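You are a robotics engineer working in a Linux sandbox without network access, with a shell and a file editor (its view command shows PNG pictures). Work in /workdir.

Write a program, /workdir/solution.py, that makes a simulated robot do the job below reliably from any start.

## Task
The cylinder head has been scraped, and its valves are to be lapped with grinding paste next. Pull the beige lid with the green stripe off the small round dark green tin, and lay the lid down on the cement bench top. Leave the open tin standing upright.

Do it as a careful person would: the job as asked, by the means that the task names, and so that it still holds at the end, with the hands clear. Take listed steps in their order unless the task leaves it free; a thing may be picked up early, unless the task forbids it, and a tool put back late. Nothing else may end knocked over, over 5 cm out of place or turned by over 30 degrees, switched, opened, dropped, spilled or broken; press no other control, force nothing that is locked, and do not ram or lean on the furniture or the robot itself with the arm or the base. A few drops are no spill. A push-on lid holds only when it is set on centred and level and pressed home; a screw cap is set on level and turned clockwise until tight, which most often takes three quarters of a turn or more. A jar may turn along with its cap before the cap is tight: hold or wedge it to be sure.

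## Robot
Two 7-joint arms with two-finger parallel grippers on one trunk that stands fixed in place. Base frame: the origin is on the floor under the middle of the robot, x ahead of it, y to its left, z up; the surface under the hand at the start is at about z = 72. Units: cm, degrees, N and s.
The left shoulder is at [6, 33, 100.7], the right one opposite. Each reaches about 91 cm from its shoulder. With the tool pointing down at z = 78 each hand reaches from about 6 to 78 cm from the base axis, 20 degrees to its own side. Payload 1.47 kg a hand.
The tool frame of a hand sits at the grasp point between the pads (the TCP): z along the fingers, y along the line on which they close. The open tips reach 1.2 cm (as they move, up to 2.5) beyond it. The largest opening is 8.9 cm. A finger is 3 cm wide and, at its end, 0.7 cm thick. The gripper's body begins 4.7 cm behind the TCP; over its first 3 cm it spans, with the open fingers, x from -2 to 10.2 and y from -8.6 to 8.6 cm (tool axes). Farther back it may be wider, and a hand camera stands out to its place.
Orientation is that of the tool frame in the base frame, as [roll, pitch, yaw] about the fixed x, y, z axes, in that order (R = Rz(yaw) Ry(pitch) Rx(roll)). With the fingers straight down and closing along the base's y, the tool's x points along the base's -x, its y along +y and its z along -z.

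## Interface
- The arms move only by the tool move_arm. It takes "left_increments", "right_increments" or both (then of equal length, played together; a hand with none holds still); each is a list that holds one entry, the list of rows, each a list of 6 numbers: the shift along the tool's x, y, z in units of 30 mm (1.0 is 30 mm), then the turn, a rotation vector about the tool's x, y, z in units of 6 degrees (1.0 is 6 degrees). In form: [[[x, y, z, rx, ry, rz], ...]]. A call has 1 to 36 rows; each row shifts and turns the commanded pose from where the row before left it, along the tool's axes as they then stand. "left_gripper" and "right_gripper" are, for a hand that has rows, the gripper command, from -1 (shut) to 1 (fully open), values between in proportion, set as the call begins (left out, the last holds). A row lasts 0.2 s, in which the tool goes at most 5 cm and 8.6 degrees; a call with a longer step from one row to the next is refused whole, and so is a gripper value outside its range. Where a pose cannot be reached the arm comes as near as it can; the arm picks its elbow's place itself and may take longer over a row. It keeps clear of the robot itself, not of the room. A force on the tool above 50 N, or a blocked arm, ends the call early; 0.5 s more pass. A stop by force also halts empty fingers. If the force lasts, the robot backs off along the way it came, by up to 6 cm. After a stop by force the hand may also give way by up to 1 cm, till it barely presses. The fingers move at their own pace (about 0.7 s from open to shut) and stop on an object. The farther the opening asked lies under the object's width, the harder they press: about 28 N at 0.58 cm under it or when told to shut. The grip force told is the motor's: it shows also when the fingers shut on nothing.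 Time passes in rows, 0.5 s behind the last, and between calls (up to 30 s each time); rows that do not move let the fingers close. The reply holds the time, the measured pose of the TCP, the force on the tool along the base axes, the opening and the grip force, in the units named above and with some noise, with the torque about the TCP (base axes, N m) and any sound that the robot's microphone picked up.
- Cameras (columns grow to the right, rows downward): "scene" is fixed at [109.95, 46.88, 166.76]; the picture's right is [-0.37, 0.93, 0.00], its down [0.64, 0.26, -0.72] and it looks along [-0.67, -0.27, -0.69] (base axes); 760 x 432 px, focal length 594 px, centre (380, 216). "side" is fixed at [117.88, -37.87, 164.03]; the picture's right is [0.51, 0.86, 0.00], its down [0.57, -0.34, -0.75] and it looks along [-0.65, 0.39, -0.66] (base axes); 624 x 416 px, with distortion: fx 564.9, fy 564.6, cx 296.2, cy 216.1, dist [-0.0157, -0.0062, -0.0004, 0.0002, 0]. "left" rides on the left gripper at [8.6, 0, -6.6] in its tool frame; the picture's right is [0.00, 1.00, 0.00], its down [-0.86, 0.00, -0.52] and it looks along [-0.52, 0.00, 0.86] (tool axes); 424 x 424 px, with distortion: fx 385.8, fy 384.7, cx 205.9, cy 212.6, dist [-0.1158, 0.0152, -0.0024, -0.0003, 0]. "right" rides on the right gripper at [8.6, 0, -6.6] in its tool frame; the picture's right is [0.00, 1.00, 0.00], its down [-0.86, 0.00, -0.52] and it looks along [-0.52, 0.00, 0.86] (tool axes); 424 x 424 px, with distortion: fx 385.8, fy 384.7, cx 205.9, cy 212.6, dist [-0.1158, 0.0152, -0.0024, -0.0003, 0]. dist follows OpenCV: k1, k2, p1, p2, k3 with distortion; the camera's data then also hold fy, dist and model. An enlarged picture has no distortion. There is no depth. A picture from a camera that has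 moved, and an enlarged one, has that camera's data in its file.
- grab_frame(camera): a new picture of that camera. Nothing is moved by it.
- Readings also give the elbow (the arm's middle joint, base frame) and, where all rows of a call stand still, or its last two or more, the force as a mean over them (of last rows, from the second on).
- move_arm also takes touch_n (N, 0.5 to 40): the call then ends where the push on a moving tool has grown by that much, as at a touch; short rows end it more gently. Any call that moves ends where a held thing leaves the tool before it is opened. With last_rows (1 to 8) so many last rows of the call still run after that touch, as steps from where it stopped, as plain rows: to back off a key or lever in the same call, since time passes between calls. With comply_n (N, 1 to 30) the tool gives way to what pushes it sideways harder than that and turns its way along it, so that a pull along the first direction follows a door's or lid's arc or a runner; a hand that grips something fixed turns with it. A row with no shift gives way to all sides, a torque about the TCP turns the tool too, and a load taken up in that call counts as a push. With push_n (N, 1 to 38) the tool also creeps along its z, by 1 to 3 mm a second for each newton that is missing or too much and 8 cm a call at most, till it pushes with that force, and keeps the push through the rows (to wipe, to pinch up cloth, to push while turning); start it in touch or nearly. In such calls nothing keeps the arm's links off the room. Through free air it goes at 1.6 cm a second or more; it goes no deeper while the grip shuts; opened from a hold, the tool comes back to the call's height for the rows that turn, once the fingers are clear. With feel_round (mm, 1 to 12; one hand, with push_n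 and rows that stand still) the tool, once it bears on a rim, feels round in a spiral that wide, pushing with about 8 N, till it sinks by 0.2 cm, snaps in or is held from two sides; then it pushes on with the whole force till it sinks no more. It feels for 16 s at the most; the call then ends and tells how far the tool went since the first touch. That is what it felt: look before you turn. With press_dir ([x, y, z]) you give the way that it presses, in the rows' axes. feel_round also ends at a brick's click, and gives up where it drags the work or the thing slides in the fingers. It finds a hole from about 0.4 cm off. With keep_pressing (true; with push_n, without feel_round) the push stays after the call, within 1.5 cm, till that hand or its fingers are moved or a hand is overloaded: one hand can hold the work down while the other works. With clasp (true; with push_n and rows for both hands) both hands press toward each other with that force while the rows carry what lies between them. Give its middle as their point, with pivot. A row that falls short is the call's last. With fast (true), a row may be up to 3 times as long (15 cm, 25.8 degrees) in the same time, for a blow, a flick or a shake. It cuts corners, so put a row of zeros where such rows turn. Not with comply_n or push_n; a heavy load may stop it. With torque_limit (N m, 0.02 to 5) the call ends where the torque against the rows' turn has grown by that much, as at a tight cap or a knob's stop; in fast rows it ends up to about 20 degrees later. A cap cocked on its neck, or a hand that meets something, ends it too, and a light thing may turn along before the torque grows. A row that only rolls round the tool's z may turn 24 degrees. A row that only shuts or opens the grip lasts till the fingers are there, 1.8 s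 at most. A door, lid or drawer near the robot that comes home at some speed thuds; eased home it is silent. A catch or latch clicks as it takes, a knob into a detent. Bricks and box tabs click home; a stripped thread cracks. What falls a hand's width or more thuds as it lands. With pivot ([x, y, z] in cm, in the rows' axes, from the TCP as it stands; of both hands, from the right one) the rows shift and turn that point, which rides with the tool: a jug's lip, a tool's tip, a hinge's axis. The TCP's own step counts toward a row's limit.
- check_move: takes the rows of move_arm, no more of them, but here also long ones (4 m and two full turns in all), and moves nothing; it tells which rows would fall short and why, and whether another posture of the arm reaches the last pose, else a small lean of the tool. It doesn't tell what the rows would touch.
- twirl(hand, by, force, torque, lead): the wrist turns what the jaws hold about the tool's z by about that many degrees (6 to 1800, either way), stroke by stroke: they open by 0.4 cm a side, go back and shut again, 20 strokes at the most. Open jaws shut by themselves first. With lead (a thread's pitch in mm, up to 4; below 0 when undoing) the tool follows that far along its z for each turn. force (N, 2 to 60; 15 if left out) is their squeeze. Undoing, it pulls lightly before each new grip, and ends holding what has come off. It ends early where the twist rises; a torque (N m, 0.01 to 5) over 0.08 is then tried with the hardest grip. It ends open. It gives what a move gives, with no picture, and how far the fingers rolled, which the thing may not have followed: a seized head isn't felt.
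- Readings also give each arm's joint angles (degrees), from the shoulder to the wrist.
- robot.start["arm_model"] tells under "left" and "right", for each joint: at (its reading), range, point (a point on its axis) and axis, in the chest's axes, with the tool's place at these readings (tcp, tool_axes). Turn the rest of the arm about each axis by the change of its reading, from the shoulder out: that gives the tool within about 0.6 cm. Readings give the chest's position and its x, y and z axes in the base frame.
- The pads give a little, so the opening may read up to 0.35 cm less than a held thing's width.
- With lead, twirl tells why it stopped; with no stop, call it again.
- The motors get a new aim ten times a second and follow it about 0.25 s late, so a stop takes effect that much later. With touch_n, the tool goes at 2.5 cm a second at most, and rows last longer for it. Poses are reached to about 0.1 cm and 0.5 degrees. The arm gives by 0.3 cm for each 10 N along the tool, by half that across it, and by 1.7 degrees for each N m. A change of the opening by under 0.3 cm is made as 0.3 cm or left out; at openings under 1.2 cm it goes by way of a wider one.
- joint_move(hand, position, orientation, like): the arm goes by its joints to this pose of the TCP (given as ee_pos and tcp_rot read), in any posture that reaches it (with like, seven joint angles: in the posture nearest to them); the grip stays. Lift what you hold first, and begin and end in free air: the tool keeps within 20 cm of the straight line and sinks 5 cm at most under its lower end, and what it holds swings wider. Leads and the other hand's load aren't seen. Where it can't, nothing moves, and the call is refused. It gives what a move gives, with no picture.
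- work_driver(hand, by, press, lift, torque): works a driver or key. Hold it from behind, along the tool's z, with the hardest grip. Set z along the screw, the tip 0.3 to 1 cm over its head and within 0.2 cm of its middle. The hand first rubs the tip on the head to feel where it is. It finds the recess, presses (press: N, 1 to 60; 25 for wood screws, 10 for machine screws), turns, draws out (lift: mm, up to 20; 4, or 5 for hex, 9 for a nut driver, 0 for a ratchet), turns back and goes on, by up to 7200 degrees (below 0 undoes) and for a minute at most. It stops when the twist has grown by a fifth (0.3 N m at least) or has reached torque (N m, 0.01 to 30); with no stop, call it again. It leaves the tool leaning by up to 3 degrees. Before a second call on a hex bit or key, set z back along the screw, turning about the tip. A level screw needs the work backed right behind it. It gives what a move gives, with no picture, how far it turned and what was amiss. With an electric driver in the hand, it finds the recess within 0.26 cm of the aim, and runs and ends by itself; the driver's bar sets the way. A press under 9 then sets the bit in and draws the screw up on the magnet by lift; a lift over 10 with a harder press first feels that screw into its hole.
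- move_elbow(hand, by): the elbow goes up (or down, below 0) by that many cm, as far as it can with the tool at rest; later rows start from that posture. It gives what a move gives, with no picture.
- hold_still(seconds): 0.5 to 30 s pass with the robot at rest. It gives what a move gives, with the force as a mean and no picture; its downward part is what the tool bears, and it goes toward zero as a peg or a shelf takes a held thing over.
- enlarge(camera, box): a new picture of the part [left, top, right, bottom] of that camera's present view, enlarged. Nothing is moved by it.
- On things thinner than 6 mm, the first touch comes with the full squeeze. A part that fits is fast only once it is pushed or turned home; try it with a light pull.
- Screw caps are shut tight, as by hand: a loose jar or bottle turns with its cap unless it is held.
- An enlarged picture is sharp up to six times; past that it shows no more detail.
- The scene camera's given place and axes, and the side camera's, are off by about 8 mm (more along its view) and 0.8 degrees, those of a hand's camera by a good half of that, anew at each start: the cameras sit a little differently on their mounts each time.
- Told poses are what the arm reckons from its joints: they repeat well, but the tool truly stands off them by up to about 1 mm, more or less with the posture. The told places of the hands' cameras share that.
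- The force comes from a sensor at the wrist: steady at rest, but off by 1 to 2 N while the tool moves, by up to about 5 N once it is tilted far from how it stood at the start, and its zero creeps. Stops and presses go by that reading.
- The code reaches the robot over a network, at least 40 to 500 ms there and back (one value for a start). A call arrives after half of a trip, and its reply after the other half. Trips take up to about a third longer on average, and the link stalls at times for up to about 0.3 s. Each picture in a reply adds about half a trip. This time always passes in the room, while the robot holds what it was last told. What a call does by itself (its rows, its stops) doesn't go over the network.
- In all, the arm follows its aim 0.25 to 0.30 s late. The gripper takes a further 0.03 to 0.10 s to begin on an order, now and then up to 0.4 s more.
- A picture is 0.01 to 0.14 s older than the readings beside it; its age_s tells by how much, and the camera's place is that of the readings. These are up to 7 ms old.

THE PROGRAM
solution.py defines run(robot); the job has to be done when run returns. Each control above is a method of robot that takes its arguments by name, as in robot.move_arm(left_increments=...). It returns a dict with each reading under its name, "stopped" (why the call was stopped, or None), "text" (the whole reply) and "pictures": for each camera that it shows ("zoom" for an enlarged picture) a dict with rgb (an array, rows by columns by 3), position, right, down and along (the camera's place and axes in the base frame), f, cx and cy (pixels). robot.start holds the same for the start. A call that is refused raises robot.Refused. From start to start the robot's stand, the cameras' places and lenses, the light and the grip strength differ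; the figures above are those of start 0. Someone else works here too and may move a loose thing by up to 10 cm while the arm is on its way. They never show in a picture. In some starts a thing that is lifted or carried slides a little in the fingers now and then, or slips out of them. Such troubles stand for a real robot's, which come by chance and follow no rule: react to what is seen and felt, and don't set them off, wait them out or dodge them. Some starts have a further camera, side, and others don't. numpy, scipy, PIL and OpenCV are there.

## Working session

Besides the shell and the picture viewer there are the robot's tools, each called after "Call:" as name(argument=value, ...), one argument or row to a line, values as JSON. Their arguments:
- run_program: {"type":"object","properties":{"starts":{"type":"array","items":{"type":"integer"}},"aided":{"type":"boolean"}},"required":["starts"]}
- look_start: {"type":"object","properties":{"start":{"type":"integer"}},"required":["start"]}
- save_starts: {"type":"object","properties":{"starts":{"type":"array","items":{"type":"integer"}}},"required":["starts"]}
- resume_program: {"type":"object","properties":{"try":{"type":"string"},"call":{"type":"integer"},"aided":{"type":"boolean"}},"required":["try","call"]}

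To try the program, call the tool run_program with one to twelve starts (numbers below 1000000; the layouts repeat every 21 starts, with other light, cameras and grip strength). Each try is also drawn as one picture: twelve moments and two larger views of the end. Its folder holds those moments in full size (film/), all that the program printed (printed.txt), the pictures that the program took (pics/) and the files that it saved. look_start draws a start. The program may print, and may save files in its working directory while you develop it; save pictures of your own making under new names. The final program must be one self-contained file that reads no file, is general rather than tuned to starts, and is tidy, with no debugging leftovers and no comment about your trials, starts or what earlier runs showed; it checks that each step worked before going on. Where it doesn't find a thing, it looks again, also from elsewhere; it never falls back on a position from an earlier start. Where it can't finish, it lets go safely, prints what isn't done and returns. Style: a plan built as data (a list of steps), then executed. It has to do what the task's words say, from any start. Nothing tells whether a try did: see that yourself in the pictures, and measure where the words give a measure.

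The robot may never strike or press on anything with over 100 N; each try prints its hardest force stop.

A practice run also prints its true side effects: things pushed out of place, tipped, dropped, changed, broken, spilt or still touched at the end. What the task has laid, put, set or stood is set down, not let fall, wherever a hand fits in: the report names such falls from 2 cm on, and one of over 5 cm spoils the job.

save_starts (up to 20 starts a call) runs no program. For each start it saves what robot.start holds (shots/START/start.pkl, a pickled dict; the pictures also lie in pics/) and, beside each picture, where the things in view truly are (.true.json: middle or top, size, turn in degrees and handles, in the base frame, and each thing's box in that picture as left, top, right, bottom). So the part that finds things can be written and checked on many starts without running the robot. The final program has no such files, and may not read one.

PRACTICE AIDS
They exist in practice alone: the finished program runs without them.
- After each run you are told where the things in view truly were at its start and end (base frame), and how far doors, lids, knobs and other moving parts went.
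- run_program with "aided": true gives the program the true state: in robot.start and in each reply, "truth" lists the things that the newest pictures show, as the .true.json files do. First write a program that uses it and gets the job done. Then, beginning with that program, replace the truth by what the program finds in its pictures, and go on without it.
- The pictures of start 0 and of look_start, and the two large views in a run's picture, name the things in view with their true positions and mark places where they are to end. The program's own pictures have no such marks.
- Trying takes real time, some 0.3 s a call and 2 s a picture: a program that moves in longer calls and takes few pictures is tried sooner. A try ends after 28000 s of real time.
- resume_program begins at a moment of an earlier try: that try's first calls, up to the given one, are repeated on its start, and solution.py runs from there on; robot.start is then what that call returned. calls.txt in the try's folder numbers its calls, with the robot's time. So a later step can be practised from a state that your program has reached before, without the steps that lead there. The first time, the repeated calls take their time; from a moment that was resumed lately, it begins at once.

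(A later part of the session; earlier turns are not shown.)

Call:
run_program(
  starts=[101,102,103,104,105,106,107,108,109,110,111,112],
)

```text
start 101: the program ran to its end; ended at 78 s after 56 calls; force stops 0; side effects: none; picture: runs/012_start101/film.png
truly, at the start (base frame, cm): grinding paste tin middle [56.0, 1.0, 74.9], turned -90.0 degrees; cement bench top top [58.0, 1.0, 72.0], turned -90.0 degrees; large intake valve middle [46.9, 21.0, 72.8], turned -90.0 degrees; paste tin lid middle [56.0, 1.0, 77.9], turned -90.0 degrees; small exhaust valve middle [46.9, -19.0, 72.7], turned -90.0 degrees; cylinder head middle [67.5, 37.5, 77.0], turned -90.0 degrees
truly, at the end (base frame, cm): grinding paste tin middle [56.0, 1.0, 74.9], turned -90.0 degrees; cement bench top top [58.0, 1.0, 72.0], turned -90.0 degrees; paste tin lid middle [59.5, 8.9, 72.4], turned -90.0 degrees; large intake valve middle [46.9, 21.0, 72.8], turned -90.0 degrees; small exhaust valve middle [46.9, -19.0, 72.7], turned -90.0 degrees; T-handle scraper middle [93.2, 4.9, 91.4], turned 177.0 degrees; cylinder head middle [67.5, 37.5, 77.0], turned -90.0 degrees; lapping stick middle [72.0, -29.1, 72.9], turned -90.0 degrees; cream-handled pick middle [93.5, 2.3, 91.3], turned -6.0 degrees; narrow oily rag middle [91.7, -15.4, 90.1], its own corners [[84.1, -16.5, 88.7], [91.2, -23.1, 89.6], [98.7, -14.7, 92.1], [91.3, -8.1, 91.6]], 76% lying open; small rag middle [89.8, -25.3, 89.8], its own corners [[83.7, -22.3, 89.1], [85.9, -29.7, 87.7], [95.9, -28.4, 90.9], [94.0, -20.5, 90.1]], 79% lying open; low wooden stool middle [98.2, 14.3, 81.5], turned -90.0 degrees
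Done: the lid lies on the bench and the open tin stands upright.

start 102: the program ran to its end; ended at 73 s after 54 calls; force stops 0; side effects: none; picture: runs/012_start102/film.png
truly, at the start (base frame, cm): grinding paste tin middle [56.0, 1.0, 74.9], turned -90.0 degrees; cement bench top top [58.0, 1.0, 72.0], turned -90.0 degrees; large intake valve middle [46.9, 21.0, 72.8], turned -90.0 degrees; small exhaust valve middle [46.9, -19.0, 72.7], turned -90.0 degrees; cylinder head middle [67.5, 37.5, 77.0], turned -90.0 degrees; paste tin lid middle [56.0, 1.0, 77.9], turned -90.0 degrees; lapping stick middle [72.0, -29.1, 72.9], turned -90.0 degrees
truly, at the end (base frame, cm): grinding paste tin middle [56.0, 1.0, 74.9], turned -90.0 degrees; cement bench top top [58.0, 1.0, 72.0], turned -90.0 degrees; paste tin lid middle [60.1, 9.1, 72.4], turned -90.0 degrees; large intake valve middle [46.9, 21.0, 72.8], turned -90.0 degrees; small exhaust valve middle [46.9, -19.0, 72.7], turned -90.0 degrees; T-handle scraper middle [93.2, 4.9, 91.4], turned 177.0 degrees; cylinder head middle [67.5, 37.5, 77.0], turned -90.0 degrees; lapping stick middle [72.0, -29.1, 72.9], turned -90.0 degrees; cream-handled pick middle [93.5, 2.3, 91.3], turned -6.0 degrees; narrow oily rag middle [91.7, -15.4, 90.1], its own corners [[84.1, -16.5, 88.7], [91.2, -23.1, 89.6], [98.7, -14.7, 92.1], [91.3, -8.1, 91.6]], 76% lying open; low wooden stool middle [98.2, 14.3, 81.5], turned -90.0 degrees; small rag middle [89.8, -25.4, 89.8], its own corners [[83.7, -22.3, 89.1], [85.9, -29.7, 87.7], [95.9, -28.4, 90.9], [94.0, -20.5, 90.1]], 79% lying open
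Done: the lid lies on the bench and the open tin stands upright.

start 103: the program ran to its end; ended at 76 s after 54 calls; force stops 0; side effects: none; picture: runs/012_start103/film.png
truly, at the start (base frame, cm): grinding paste tin middle [56.0, 1.0, 74.9], turned -90.0 degrees; cement bench top top [58.0, 1.0, 72.0], turned -90.0 degrees; small exhaust valve middle [46.9, -19.0, 72.7], turned -90.0 degrees; large intake valve middle [46.9, 21.0, 72.8], turned -90.0 degrees; paste tin lid middle [56.0, 1.0, 77.9], turned -90.0 degrees; lapping stick middle [72.0, -29.1, 72.9], turned -90.0 degrees; cylinder head middle [67.5, 37.5, 77.0], turned -90.0 degrees; small rag middle [89.8, -25.4, 89.8], its own corners [[83.7, -22.3, 89.1], [85.9, -29.7, 87.7], [95.9, -28.4, 90.9], [94.0, -20.5, 90.1]], 79% lying open
truly, at the end (base frame, cm): grinding paste tin middle [56.0, 1.0, 74.9], turned -90.0 degrees; cement bench top top [58.0, 1.0, 72.0], turned -90.0 degrees; paste tin lid middle [60.0, 8.4, 72.4], turned -90.0 degrees; small exhaust valve middle [46.9, -19.0, 72.7], turned -90.0 degrees; large intake valve middle [46.9, 21.0, 72.8], turned -90.0 degrees; T-handle scraper middle [93.2, 4.9, 91.4], turned 177.0 degrees; cylinder head middle [67.5, 37.5, 77.0], turned -90.0 degrees; lapping stick middle [72.0, -29.1, 72.9], turned -90.0 degrees; cream-handled pick middle [93.5, 2.3, 91.3], turned -6.0 degrees; narrow oily rag middle [91.7, -15.4, 90.1], its own corners [[84.1, -16.5, 88.7], [91.2, -23.1, 89.6], [98.7, -14.7, 92.1], [91.3, -8.1, 91.6]], 76% lying open; small rag middle [89.8, -25.4, 89.8], its own corners [[83.7, -22.3, 89.1], [85.9, -29.7, 87.7], [95.9, -28.4, 90.9], [94.0, -20.5, 90.1]], 79% lying open; low wooden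 stool middle [98.2, 14.3, 81.5], turned -90.0 degrees
Done: the lid lies on the bench and the open tin stands upright.

start 104: the program ran to its end; ended at 96 s after 54 calls; force stops 0; side effects: none; picture: runs/012_start104/film.png
truly, at the start (base frame, cm): grinding paste tin middle [56.0, 1.0, 74.9], turned -90.0 degrees; cement bench top top [58.0, 1.0, 72.0], turned -90.0 degrees; cylinder head middle [67.5, 37.5, 77.0], turned -90.0 degrees; large intake valve middle [46.9, 21.0, 72.8], turned -90.0 degrees; paste tin lid middle [56.0, 1.0, 77.9], turned -90.0 degrees; small exhaust valve middle [46.9, -19.0, 72.7], turned -90.0 degrees; T-handle scraper middle [93.2, 4.9, 91.4], turned 177.0 degrees; split pin middle [82.7, 10.5, 72.1], turned -152.0 degrees; cream-handled pick middle [93.5, 2.3, 91.3], turned -6.0 degrees; low wooden stool middle [98.2, 14.3, 81.5], turned -90.0 degrees; lapping stick middle [72.0, -29.1, 72.9], turned -90.0 degrees
truly, at the end (base frame, cm): grinding paste tin middle [56.2, 1.0, 74.9], turned -91.0 degrees; cement bench top top [58.0, 1.0, 72.0], turned -90.0 degrees; paste tin lid middle [59.8, 9.1, 72.4], turned -90.0 degrees; large intake valve middle [46.9, 21.0, 72.8], turned -90.0 degrees; small exhaust valve middle [46.9, -19.0, 72.7], turned -90.0 degrees; split pin middle [82.7, 10.5, 72.1], turned -152.0 degrees; T-handle scraper middle [93.2, 4.9, 91.4], turned 177.0 degrees; cylinder head middle [67.5, 37.5, 77.0], turned -90.0 degrees; lapping stick middle [72.0, -29.1, 72.9], turned -90.0 degrees; cream-handled pick middle [93.5, 2.3, 91.3], turned -6.0 degrees; narrow oily rag middle [91.7, -15.4, 90.1], its own corners [[84.1, -16.5, 88.7], [91.2, -23.1, 89.6], [98.7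, -14.7, 92.1], [91.3, -8.1, 91.6]], 76% lying open; small rag middle [89.8, -25.4, 89.8], its own corners [[83.7, -22.3, 89.1], [85.9, -29.7, 87.7], [95.9, -28.4, 90.9], [94.0, -20.5, 90.1]], 79% lying open; low wooden stool middle [98.2, 14.3, 81.5], turned -90.0 degrees
Done: the lid lies on the bench and the open tin stands upright.

start 105: the program ran to its end; ended at 87 s after 54 calls; force stops 0; side effects: none; picture: runs/012_start105/film.png
truly, at the start (base frame, cm): grinding paste tin middle [51.0, 1.0, 74.9], turned -90.0 degrees; cement bench top top [53.0, 1.0, 72.0], turned -90.0 degrees; small exhaust valve middle [41.9, -19.0, 72.7], turned -90.0 degrees; large intake valve middle [41.9, 21.0, 72.8], turned -90.0 degrees; paste tin lid middle [51.0, 1.0, 77.9], turned -90.0 degrees; cylinder head middle [62.5, 37.5, 77.0], turned -90.0 degrees; lapping stick middle [67.0, -29.1, 72.9], turned -90.0 degrees; T-handle scraper middle [88.2, 4.9, 91.4], turned 177.0 degrees
truly, at the end (base frame, cm): grinding paste tin middle [51.1, 1.0, 74.9], turned -91.0 degrees; cement bench top top [53.0, 1.0, 72.0], turned -90.0 degrees; paste tin lid middle [54.9, 9.1, 72.4], turned -90.0 degrees; large intake valve middle [41.9, 21.0, 72.8], turned -90.0 degrees; small exhaust valve middle [41.9, -19.0, 72.7], turned -90.0 degrees; split pin middle [77.7, 10.5, 72.1], turned -152.0 degrees; T-handle scraper middle [88.2, 4.9, 91.4], turned 177.0 degrees; cylinder head middle [62.5, 37.5, 77.0], turned -90.0 degrees; lapping stick middle [67.0, -29.1, 72.9], turned -90.0 degrees; cream-handled pick middle [88.5, 2.3, 91.3], turned -6.0 degrees; narrow oily rag middle [86.7, -15.4, 90.1], its own corners [[79.1, -16.5, 88.7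], [86.2, -23.1, 89.6], [93.7, -14.7, 92.1], [86.3, -8.1, 91.6]], 76% lying open; small rag middle [84.8, -25.4, 89.8], its own corners [[78.7, -22.3, 89.1], [80.9, -29.7, 87.7], [90.9, -28.4, 90.9], [89.0, -20.5, 90.1]], 79% lying open; low wooden stool middle [93.2, 14.3, 81.5], turned -90.0 degrees
Done: the lid lies on the bench and the open tin stands upright.

start 106: the program ran to its end; ended at 80 s after 54 calls; force stops 0; side effects: none; picture: runs/012_start106/film.png
truly, at the start (base frame, cm): grinding paste tin middle [61.0, 1.0, 74.9], turned -90.0 degrees; cement bench top top [63.0, 1.0, 72.0], turned -90.0 degrees; small exhaust valve middle [51.9, -19.0, 72.7], turned -90.0 degrees; large intake valve middle [51.9, 21.0, 72.8], turned -90.0 degrees; paste tin lid middle [61.0, 1.0, 77.9], turned -90.0 degrees; cylinder head middle [72.5, 37.5, 77.0], turned -90.0 degrees; lapping stick middle [77.0, -29.1, 72.9], turned -90.0 degrees
truly, at the end (base frame, cm): grinding paste tin middle [61.0, 1.0, 74.9], turned -90.0 degrees; cement bench top top [63.0, 1.0, 72.0], turned -90.0 degrees; paste tin lid middle [64.2, 9.5, 72.4], turned -90.0 degrees; large intake valve middle [51.9, 21.0, 72.8], turned -90.0 degrees; small exhaust valve middle [51.9, -19.0, 72.7], turned -90.0 degrees; T-handle scraper middle [98.2, 4.9, 91.4], turned 177.0 degrees; cylinder head middle [72.5, 37.5, 77.0], turned -90.0 degrees; lapping stick middle [77.0, -29.1, 72.9], turned -90.0 degrees; cream-handled pick middle [98.5, 2.3, 91.3], turned -6.0 degrees; narrow oily rag middle [96.7, -15.4, 90.1], its own corners [[89.1, -16.5, 88.7], [96.2, -23.1, 89.6], [103.7, -14.7, 92.1], [96.3, -8.1, 91.6]], 76% lying open; small rag middle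 [94.8, -25.4, 89.8], its own corners [[88.7, -22.3, 89.1], [90.9, -29.7, 87.7], [100.9, -28.4, 90.9], [99.0, -20.5, 90.1]], 79% lying open; low wooden stool middle [103.2, 14.3, 81.5], turned -90.0 degrees
Done: the lid lies on the bench and the open tin stands upright.

start 107: the program ran to its end; ended at 73 s after 55 calls; force stops 0; side effects: none; picture: runs/012_start107/film.png
truly, at the start (base frame, cm): grinding paste tin middle [56.0, 1.0, 74.9], turned -90.0 degrees; cement bench top top [58.0, 1.0, 72.0], turned -90.0 degrees; small exhaust valve middle [46.9, -19.0, 72.7], turned -90.0 degrees; large intake valve middle [46.9, 21.0, 72.8], turned -90.0 degrees; lapping stick middle [72.0, -29.1, 72.9], turned -90.0 degrees; paste tin lid middle [56.0, 1.0, 77.9], turned -90.0 degrees; small rag middle [89.8, -25.4, 89.8], its own corners [[83.7, -22.3, 89.1], [85.9, -29.7, 87.7], [95.9, -28.4, 90.9], [94.0, -20.5, 90.1]], 79% lying open; narrow oily rag middle [91.7, -15.4, 90.1], its own corners [[84.1, -16.5, 88.7], [91.2, -23.1, 89.6], [98.7, -14.7, 92.1], [91.3, -8.1, 91.6]], 76% lying open; cylinder head middle [67.5, 37.5, 77.0], turned -90.0 degrees; T-handle scraper middle [93.2, 4.9, 91.4], turned 177.0 degrees; cream-handled pick middle [93.5, 2.3, 91.3], turned -6.0 degrees
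truly, at the end (base frame, cm): grinding paste tin middle [55.9, 1.0, 74.9], turned -90.0 degrees; cement bench top top [58.0, 1.0, 72.0], turned -90.0 degrees; paste tin lid middle [59.4, 9.2, 72.4], turned -90.0 degrees; large intake valve middle [46.9, 21.0, 72.8], turned -90.0 degrees; small exhaust valve middle [46.9, -19.0, 72.7], turned -90.0 degrees; T-handle scraper middle [93.2, 4.9, 91.4], turned 177.0 degrees; cylinder head middle [67.5, 37.5, 77.0], turned -90.0 degrees; lapping stick middle [72.0, -29.1, 72.9], turned -90.0 degrees; cream-handled pick middle [93.5, 2.3, 91.3], turned -6.0 degrees; narrow oily rag middle [91.7, -15.4, 90.1], its own corners [[84.1, -16.5, 88.7], [91.2, -23.1, 89.6], [98.7, -14.7, 92.1], [91.3, -8.1, 91.6]], 76% lying open; small rag middle [89.8, -25.4, 89.8], its own corners [[83.7, -22.3, 89.1], [85.9, -29.7, 87.7], [95.9, -28.4, 90.9], [94.0, -20.5, 90.1]], 79% lying open; low wooden stool middle [98.2, 14.3, 81.5], turned -90.0 degrees
Done: the lid lies on the bench and the open tin stands upright.

start 108: the program ran to its end; ended at 74 s after 54 calls; force stops 0; side effects: none; picture: runs/012_start108/film.png
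truly, at the start (base frame, cm): grinding paste tin middle [51.0, 1.0, 74.9], turned -90.0 degrees; cement bench top top [53.0, 1.0, 72.0], turned -90.0 degrees; small exhaust valve middle [41.9, -19.0, 72.7], turned -90.0 degrees; paste tin lid middle [51.0, 1.0, 77.9], turned -90.0 degrees; large intake valve middle [41.9, 21.0, 72.8], turned -90.0 degrees; cylinder head middle [62.5, 37.5, 77.0], turned -90.0 degrees; lapping stick middle [67.0, -29.1, 72.9], turned -90.0 degrees; T-handle scraper middle [88.2, 4.9, 91.4], turned 177.0 degrees
truly, at the end (base frame, cm): grinding paste tin middle [51.0, 1.0, 74.9], turned -90.0 degrees; cement bench top top [53.0, 1.0, 72.0], turned -90.0 degrees; paste tin lid middle [54.8, 9.2, 72.4], turned -90.0 degrees; large intake valve middle [41.9, 21.0, 72.8], turned -90.0 degrees; small exhaust valve middle [41.9, -19.0, 72.7], turned -90.0 degrees; T-handle scraper middle [88.2, 4.9, 91.4], turned 177.0 degrees; cylinder head middle [62.5, 37.5, 77.0], turned -90.0 degrees; lapping stick middle [67.0, -29.1, 72.9], turned -90.0 degrees; cream-handled pick middle [88.5, 2.3, 91.3], turned -6.0 degrees; narrow oily rag middle [86.7, -15.4, 90.1], its own corners [[79.1, -16.5, 88.7], [86.2, -23.1, 89.6], [93.7, -14.7, 92.1], [86.3, -8.1, 91.6]], 76% lying open; small rag middle [84.8, -25.4, 89.8], its own corners [[78.7, -22.3, 89.1], [80.9, -29.7, 87.7], [90.9, -28.4, 90.9], [89.0, -20.5, 90.1]], 79% lying open; low wooden stool middle [93.2, 14.3, 81.5], turned -90.0 degrees
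Done: the lid lies on the bench and the open tin stands upright.

start 109: the program ran to its end; ended at 156 s after 86 calls; force stops 0; side effects: none; picture: runs/012_start109/film.png
truly, at the start (base frame, cm): grinding paste tin middle [61.0, 1.0, 74.9], turned -90.0 degrees; cement bench top top [63.0, 1.0, 72.0], turned -90.0 degrees; small exhaust valve middle [51.9, -19.0, 72.7], turned -90.0 degrees; paste tin lid middle [61.0, 1.0, 77.9], turned -90.0 degrees; large intake valve middle [51.9, 21.0, 72.8], turned -90.0 degrees; lapping stick middle [77.0, -29.1, 72.9], turned -90.0 degrees; cylinder head middle [72.5, 37.5, 77.0], turned -90.0 degrees
truly, at the end (base frame, cm): grinding paste tin middle [61.1, 0.5, 74.9], turned -90.0 degrees; cement bench top top [63.0, 1.0, 72.0], turned -90.0 degrees; paste tin lid middle [65.9, 11.7, 72.4], turned -89.0 degrees; large intake valve middle [51.9, 21.0, 72.8], turned -90.0 degrees; small exhaust valve middle [51.9, -19.0, 72.7], turned -90.0 degrees; cylinder head middle [72.5, 37.5, 77.0], turned -90.0 degrees; T-handle scraper middle [98.2, 4.9, 91.4], turned 177.0 degrees; cream-handled pick middle [98.5, 2.3, 91.3], turned -6.0 degrees; low wooden stool middle [103.2, 14.3, 81.5], turned -90.0 degrees; lapping stick middle [77.0, -29.1, 72.9], turned -90.0 degrees; narrow oily rag middle [96.7, -15.4, 90.1], its own corners [[89.1, -16.5, 88.7], [96.2, -23.1, 89.6], [103.7, -14.7, 92.1], [96.3, -8.1, 91.6]], 76% lying open
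Could not lay the lid down: the lid has slipped out of the fingers
Done: the lid lies on the bench and the open tin stands upright.

start 110: the program ran to its end; ended at 79 s after 55 calls; force stops 0; side effects: none; picture: runs/012_start110/film.png
truly, at the start (base frame, cm): grinding paste tin middle [56.0, 1.0, 74.9], turned -90.0 degrees; cement bench top top [58.0, 1.0, 72.0], turned -90.0 degrees; large intake valve middle [46.9, 21.0, 72.8], turned -90.0 degrees; paste tin lid middle [56.0, 1.0, 77.9], turned -90.0 degrees; cylinder head middle [67.5, 37.5, 77.0], turned -90.0 degrees; small exhaust valve middle [46.9, -19.0, 72.7], turned -90.0 degrees; T-handle scraper middle [93.2, 4.9, 91.4], turned 177.0 degrees; lapping stick middle [72.0, -29.1, 72.9], turned -90.0 degrees; split pin middle [82.7, 10.5, 72.1], turned -152.0 degrees
truly, at the end (base frame, cm): grinding paste tin middle [56.0, 1.0, 74.9], turned -89.0 degrees; cement bench top top [58.0, 1.0, 72.0], turned -90.0 degrees; paste tin lid middle [60.0, 8.9, 72.4], turned -90.0 degrees; small exhaust valve middle [46.9, -19.0, 72.7], turned -90.0 degrees; large intake valve middle [46.9, 21.0, 72.8], turned -90.0 degrees; T-handle scraper middle [93.2, 4.9, 91.4], turned 177.0 degrees; cylinder head middle [67.5, 37.5, 77.0], turned -90.0 degrees; lapping stick middle [72.0, -29.1, 72.9], turned -90.0 degrees; cream-handled pick middle [93.5, 2.3, 91.3], turned -6.0 degrees; narrow oily rag middle [91.7, -15.4, 90.1], its own corners [[84.1, -16.5, 88.7], [91.2, -23.1, 89.6], [98.7, -14.7, 92.1], [91.3, -8.1, 91.6]], 76% lying open; small rag middle [89.8, -25.4, 89.8], its own corners [[83.7, -22.3, 89.1], [85.9, -29.7, 87.7], [95.9, -28.4, 90.9], [94.0, -20.5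, 90.1]], 79% lying open; low wooden stool middle [98.2, 14.3, 81.5], turned -90.0 degrees
Done: the lid lies on the bench and the open tin stands upright.

start 111: the program ran to its end; ended at 71 s after 54 calls; force stops 0; side effects: none; picture: runs/012_start111/film.png
truly, at the start (base frame, cm): grinding paste tin middle [51.0, 1.0, 74.9], turned -90.0 degrees; cement bench top top [53.0, 1.0, 72.0], turned -90.0 degrees; small exhaust valve middle [41.9, -19.0, 72.7], turned -90.0 degrees; large intake valve middle [41.9, 21.0, 72.8], turned -90.0 degrees; paste tin lid middle [51.0, 1.0, 77.9], turned -90.0 degrees; cylinder head middle [62.5, 37.5, 77.0], turned -90.0 degrees; lapping stick middle [67.0, -29.1, 72.9], turned -90.0 degrees
truly, at the end (base frame, cm): grinding paste tin middle [51.2, 1.0, 74.9], turned -91.0 degrees; cement bench top top [53.0, 1.0, 72.0], turned -90.0 degrees; paste tin lid middle [55.0, 8.6, 72.4], turned -90.0 degrees; small exhaust valve middle [41.9, -19.0, 72.7], turned -90.0 degrees; large intake valve middle [41.9, 21.0, 72.8], turned -90.0 degrees; T-handle scraper middle [88.2, 4.9, 91.4], turned 177.0 degrees; cylinder head middle [62.5, 37.5, 77.0], turned -90.0 degrees; lapping stick middle [67.0, -29.1, 72.9], turned -90.0 degrees; cream-handled pick middle [88.5, 2.3, 91.3], turned -6.0 degrees; narrow oily rag middle [86.7, -15.4, 90.1], its own corners [[79.1, -16.5, 88.7], [86.2, -23.1, 89.6], [93.7, -14.7, 92.1], [86.3, -8.1, 91.6]], 76% lying open; small rag middle [84.8, -25.4, 89.8], its own corners [[78.7, -22.3, 89.1], [80.9, -29.7, 87.7], [90.9, -28.4, 90.9], [89.0, -20.5, 90.1]], 79% lying open; low wooden stool middle [93.2, 14.3, 81.5], turned -90.0 degrees
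Done: the lid lies on the bench and the open tin stands upright.

start 112: the program ran to its end; ended at 75 s after 54 calls; force stops 0; side effects: none; picture: runs/012_start112/film.png
truly, at the start (base frame, cm): grinding paste tin middle [61.0, 1.0, 74.9], turned -90.0 degrees; cement bench top top [63.0, 1.0, 72.0], turned -90.0 degrees; small exhaust valve middle [51.9, -19.0, 72.7], turned -90.0 degrees; paste tin lid middle [61.0, 1.0, 77.9], turned -90.0 degrees; large intake valve middle [51.9, 21.0, 72.8], turned -90.0 degrees; cylinder head middle [72.5, 37.5, 77.0], turned -90.0 degrees
truly, at the end (base frame, cm): grinding paste tin middle [61.2, 1.0, 74.9], turned -91.0 degrees; cement bench top top [63.0, 1.0, 72.0], turned -90.0 degrees; paste tin lid middle [64.6, 9.4, 72.4], turned -90.0 degrees; large intake valve middle [51.9, 21.0, 72.8], turned -90.0 degrees; small exhaust valve middle [51.9, -19.0, 72.7], turned -90.0 degrees; T-handle scraper middle [98.2, 4.9, 91.4], turned 177.0 degrees; cylinder head middle [72.5, 37.5, 77.0], turned -90.0 degrees; lapping stick middle [77.0, -29.1, 72.9], turned -90.0 degrees; cream-handled pick middle [98.5, 2.3, 91.3], turned -6.0 degrees; narrow oily rag middle [96.7, -15.4, 90.1], its own corners [[89.1, -16.5, 88.7], [96.2, -23.1, 89.6], [103.7, -14.7, 92.1], [96.3, -8.1, 91.6]], 76% lying open; small rag middle [94.8, -25.4, 89.8], its own corners [[88.7, -22.3, 89.1], [90.9, -29.7, 87.7], [100.9, -28.4, 90.9], [99.0, -20.5, 90.1]], 79% lying open; low wooden stool middle [103.2, 14.3, 81.5], turned -90.0 degrees
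Done: the lid lies on the bench and the open tin stands upright.
```

View /workdir/runs/012_start109/film.png

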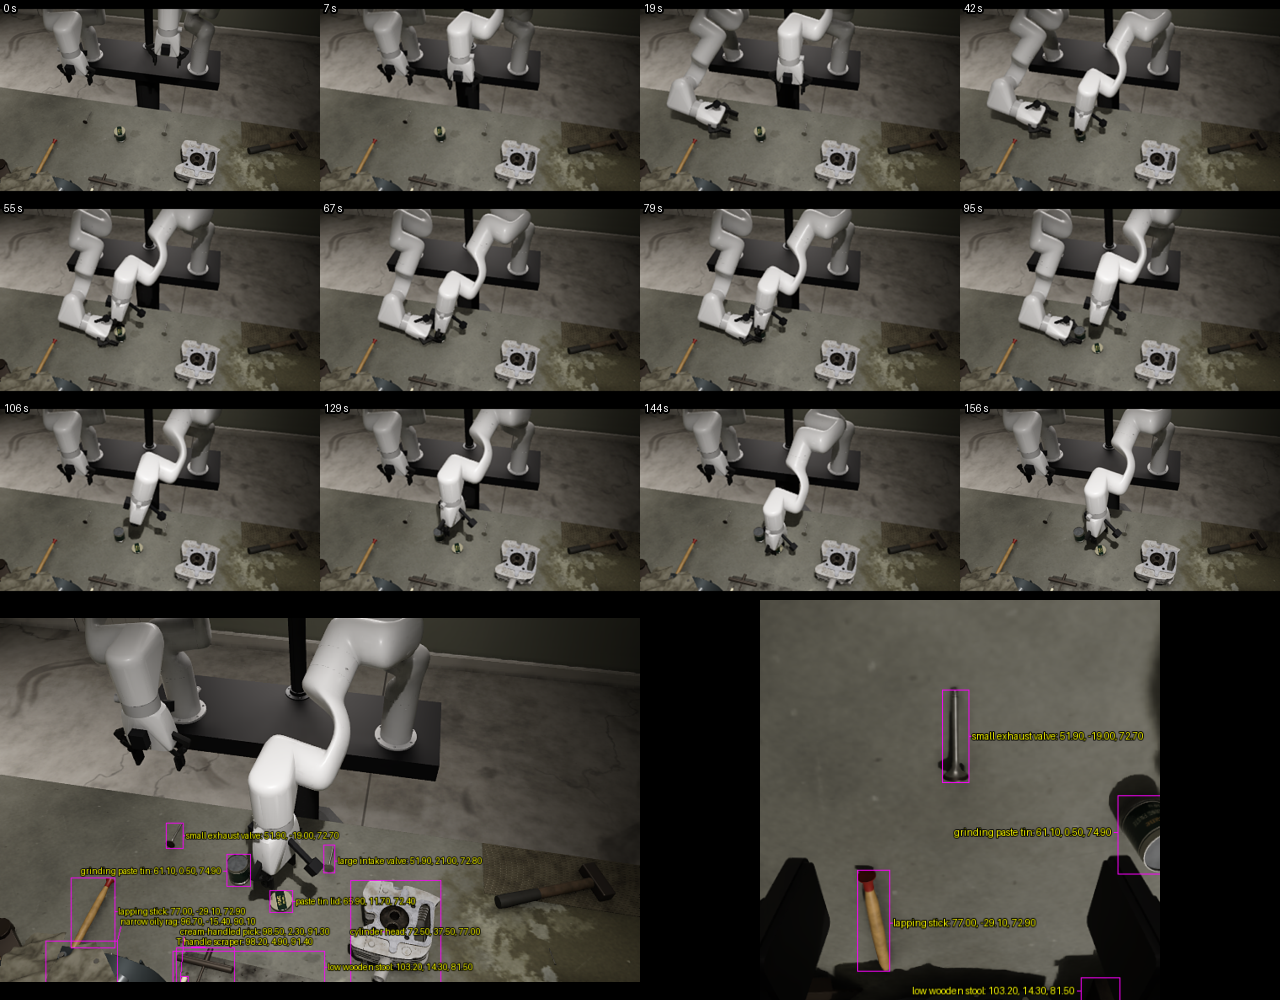

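```bash
cd /workdir && cat runs/012_start109/calls.txt | cut -c1-220; ls runs/012_start109/film runs/012_start109/pics | head -80
```

```text
1 0.3 s grab_frame
2 0.9 s grab_frame
3 1.6 s grab_frame
4 2.2 s grab_frame
5 6.6 s move_arm
6 7.0 s grab_frame
7 9.5 s joint_move
8 10.6 s move_arm
9 13.7 s joint_move
10 14.8 s move_arm
11 15.3 s grab_frame
12 16.6 s grab_frame
13 17.2 s grab_frame
14 19.0 s move_arm
15 21.1 s move_arm
16 21.5 s grab_frame
17 22.9 s grab_frame
18 30.0 s joint_move
19 31.1 s move_arm
20 31.5 s grab_frame
21 32.9 s grab_frame
22 34.3 s grab_frame
23 35.3 s grab_frame
24 36.3 s check_move
25 37.9 s move_arm
26 38.2 s grab_frame
27 42.2 s move_arm
28 43.8 s move_arm
29 44.4 s grab_frame
30 48.7 s move_arm
31 49.1 s grab_frame
32 52.0 s move_arm
33 52.4 s grab_frame
34 55.4 s move_arm
35 57.6 s move_arm
36 58.0 s grab_frame
37 61.7 s move_arm
38 63.8 s move_arm
39 65.9 s move_arm
40 67.2 s move_arm
41 68.5 s move_arm
42 70.0 s move_arm
43 72.0 s move_arm
44 73.4 s move_arm
45 74.7 s move_arm
46 76.0 s move_arm
47 77.4 s move_arm
48 78.7 s move_arm
49 80.8 s move_arm
50 82.8 s move_arm
51 83.2 s check_move
52 89.0 s move_arm
53 91.3 s move_arm
54 94.5 s move_arm
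55 96.0 s move_arm
56 98.2 s move_arm
57 100.1 s move_arm
58 101.2 s move_arm
59 102.7 s move_arm
60 105.8 s joint_move
61 106.9 s move_arm
62 108.0 s move_arm
63 114.1 s joint_move
64 115.4 s move_arm
65 117.1 s move_arm
66 119.3 s move_arm
67 119.8 s grab_frame
68 121.0 s grab_frame
69 123.0 s move_arm
70 128.8 s joint_move
71 129.9 s move_arm
72 130.4 s grab_frame
73 131.3 s check_move
74 135.7 s move_arm
75 136.2 s grab_frame
76 139.5 s move_arm
77 141.6 s move_arm
78 143.6 s move_arm
79 145.3 s move_arm
80 145.7 s check_move
81 147.6 s move_arm
82 150.1 s move_arm
83 151.4 s move_arm
84 153.6 s move_arm
85 154.2 s grab_frame
86 155.6 s grab_frame
runs/012_start109/film:
00_0s.png
01_7s.png
02_19s.png
03_42s.png
04_55s.png
05_67s.png
06_79s.png
07_95s.png
08_106s.png
09_129s.png
10_144s.png
11_156s.png

runs/012_start109/pics:
000_left.json
000_left.png
000_right.json
000_right.png
000_scene.json
000_scene.png
000_side.json
000_side.png
001_scene.json
001_scene.png
002_right.json
002_right.png
003_left.json
003_left.png
004_side.json
004_side.png
007_left.json
007_left.png
013_right.json
013_right.png
014_right.json
014_right.png
015_left.json
015_left.png
019_left.json
019_left.png
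020_right.json
020_right.png
024_left.json
024_left.png
025_right.json
025_right.png
026_left.json
026_left.png
027_right.json
027_right.png
031_right.json
031_right.png
035_right.json
035_right.png
038_right.json
038_right.png
040_right.json
040_right.png
044_right.json
044_right.png
084_left.json
084_left.png
085_left.json
085_left.png
091_left.json
091_left.png
095_left.json
095_left.png
107_left.json
107_left.png
108_left.json
108_left.png
```

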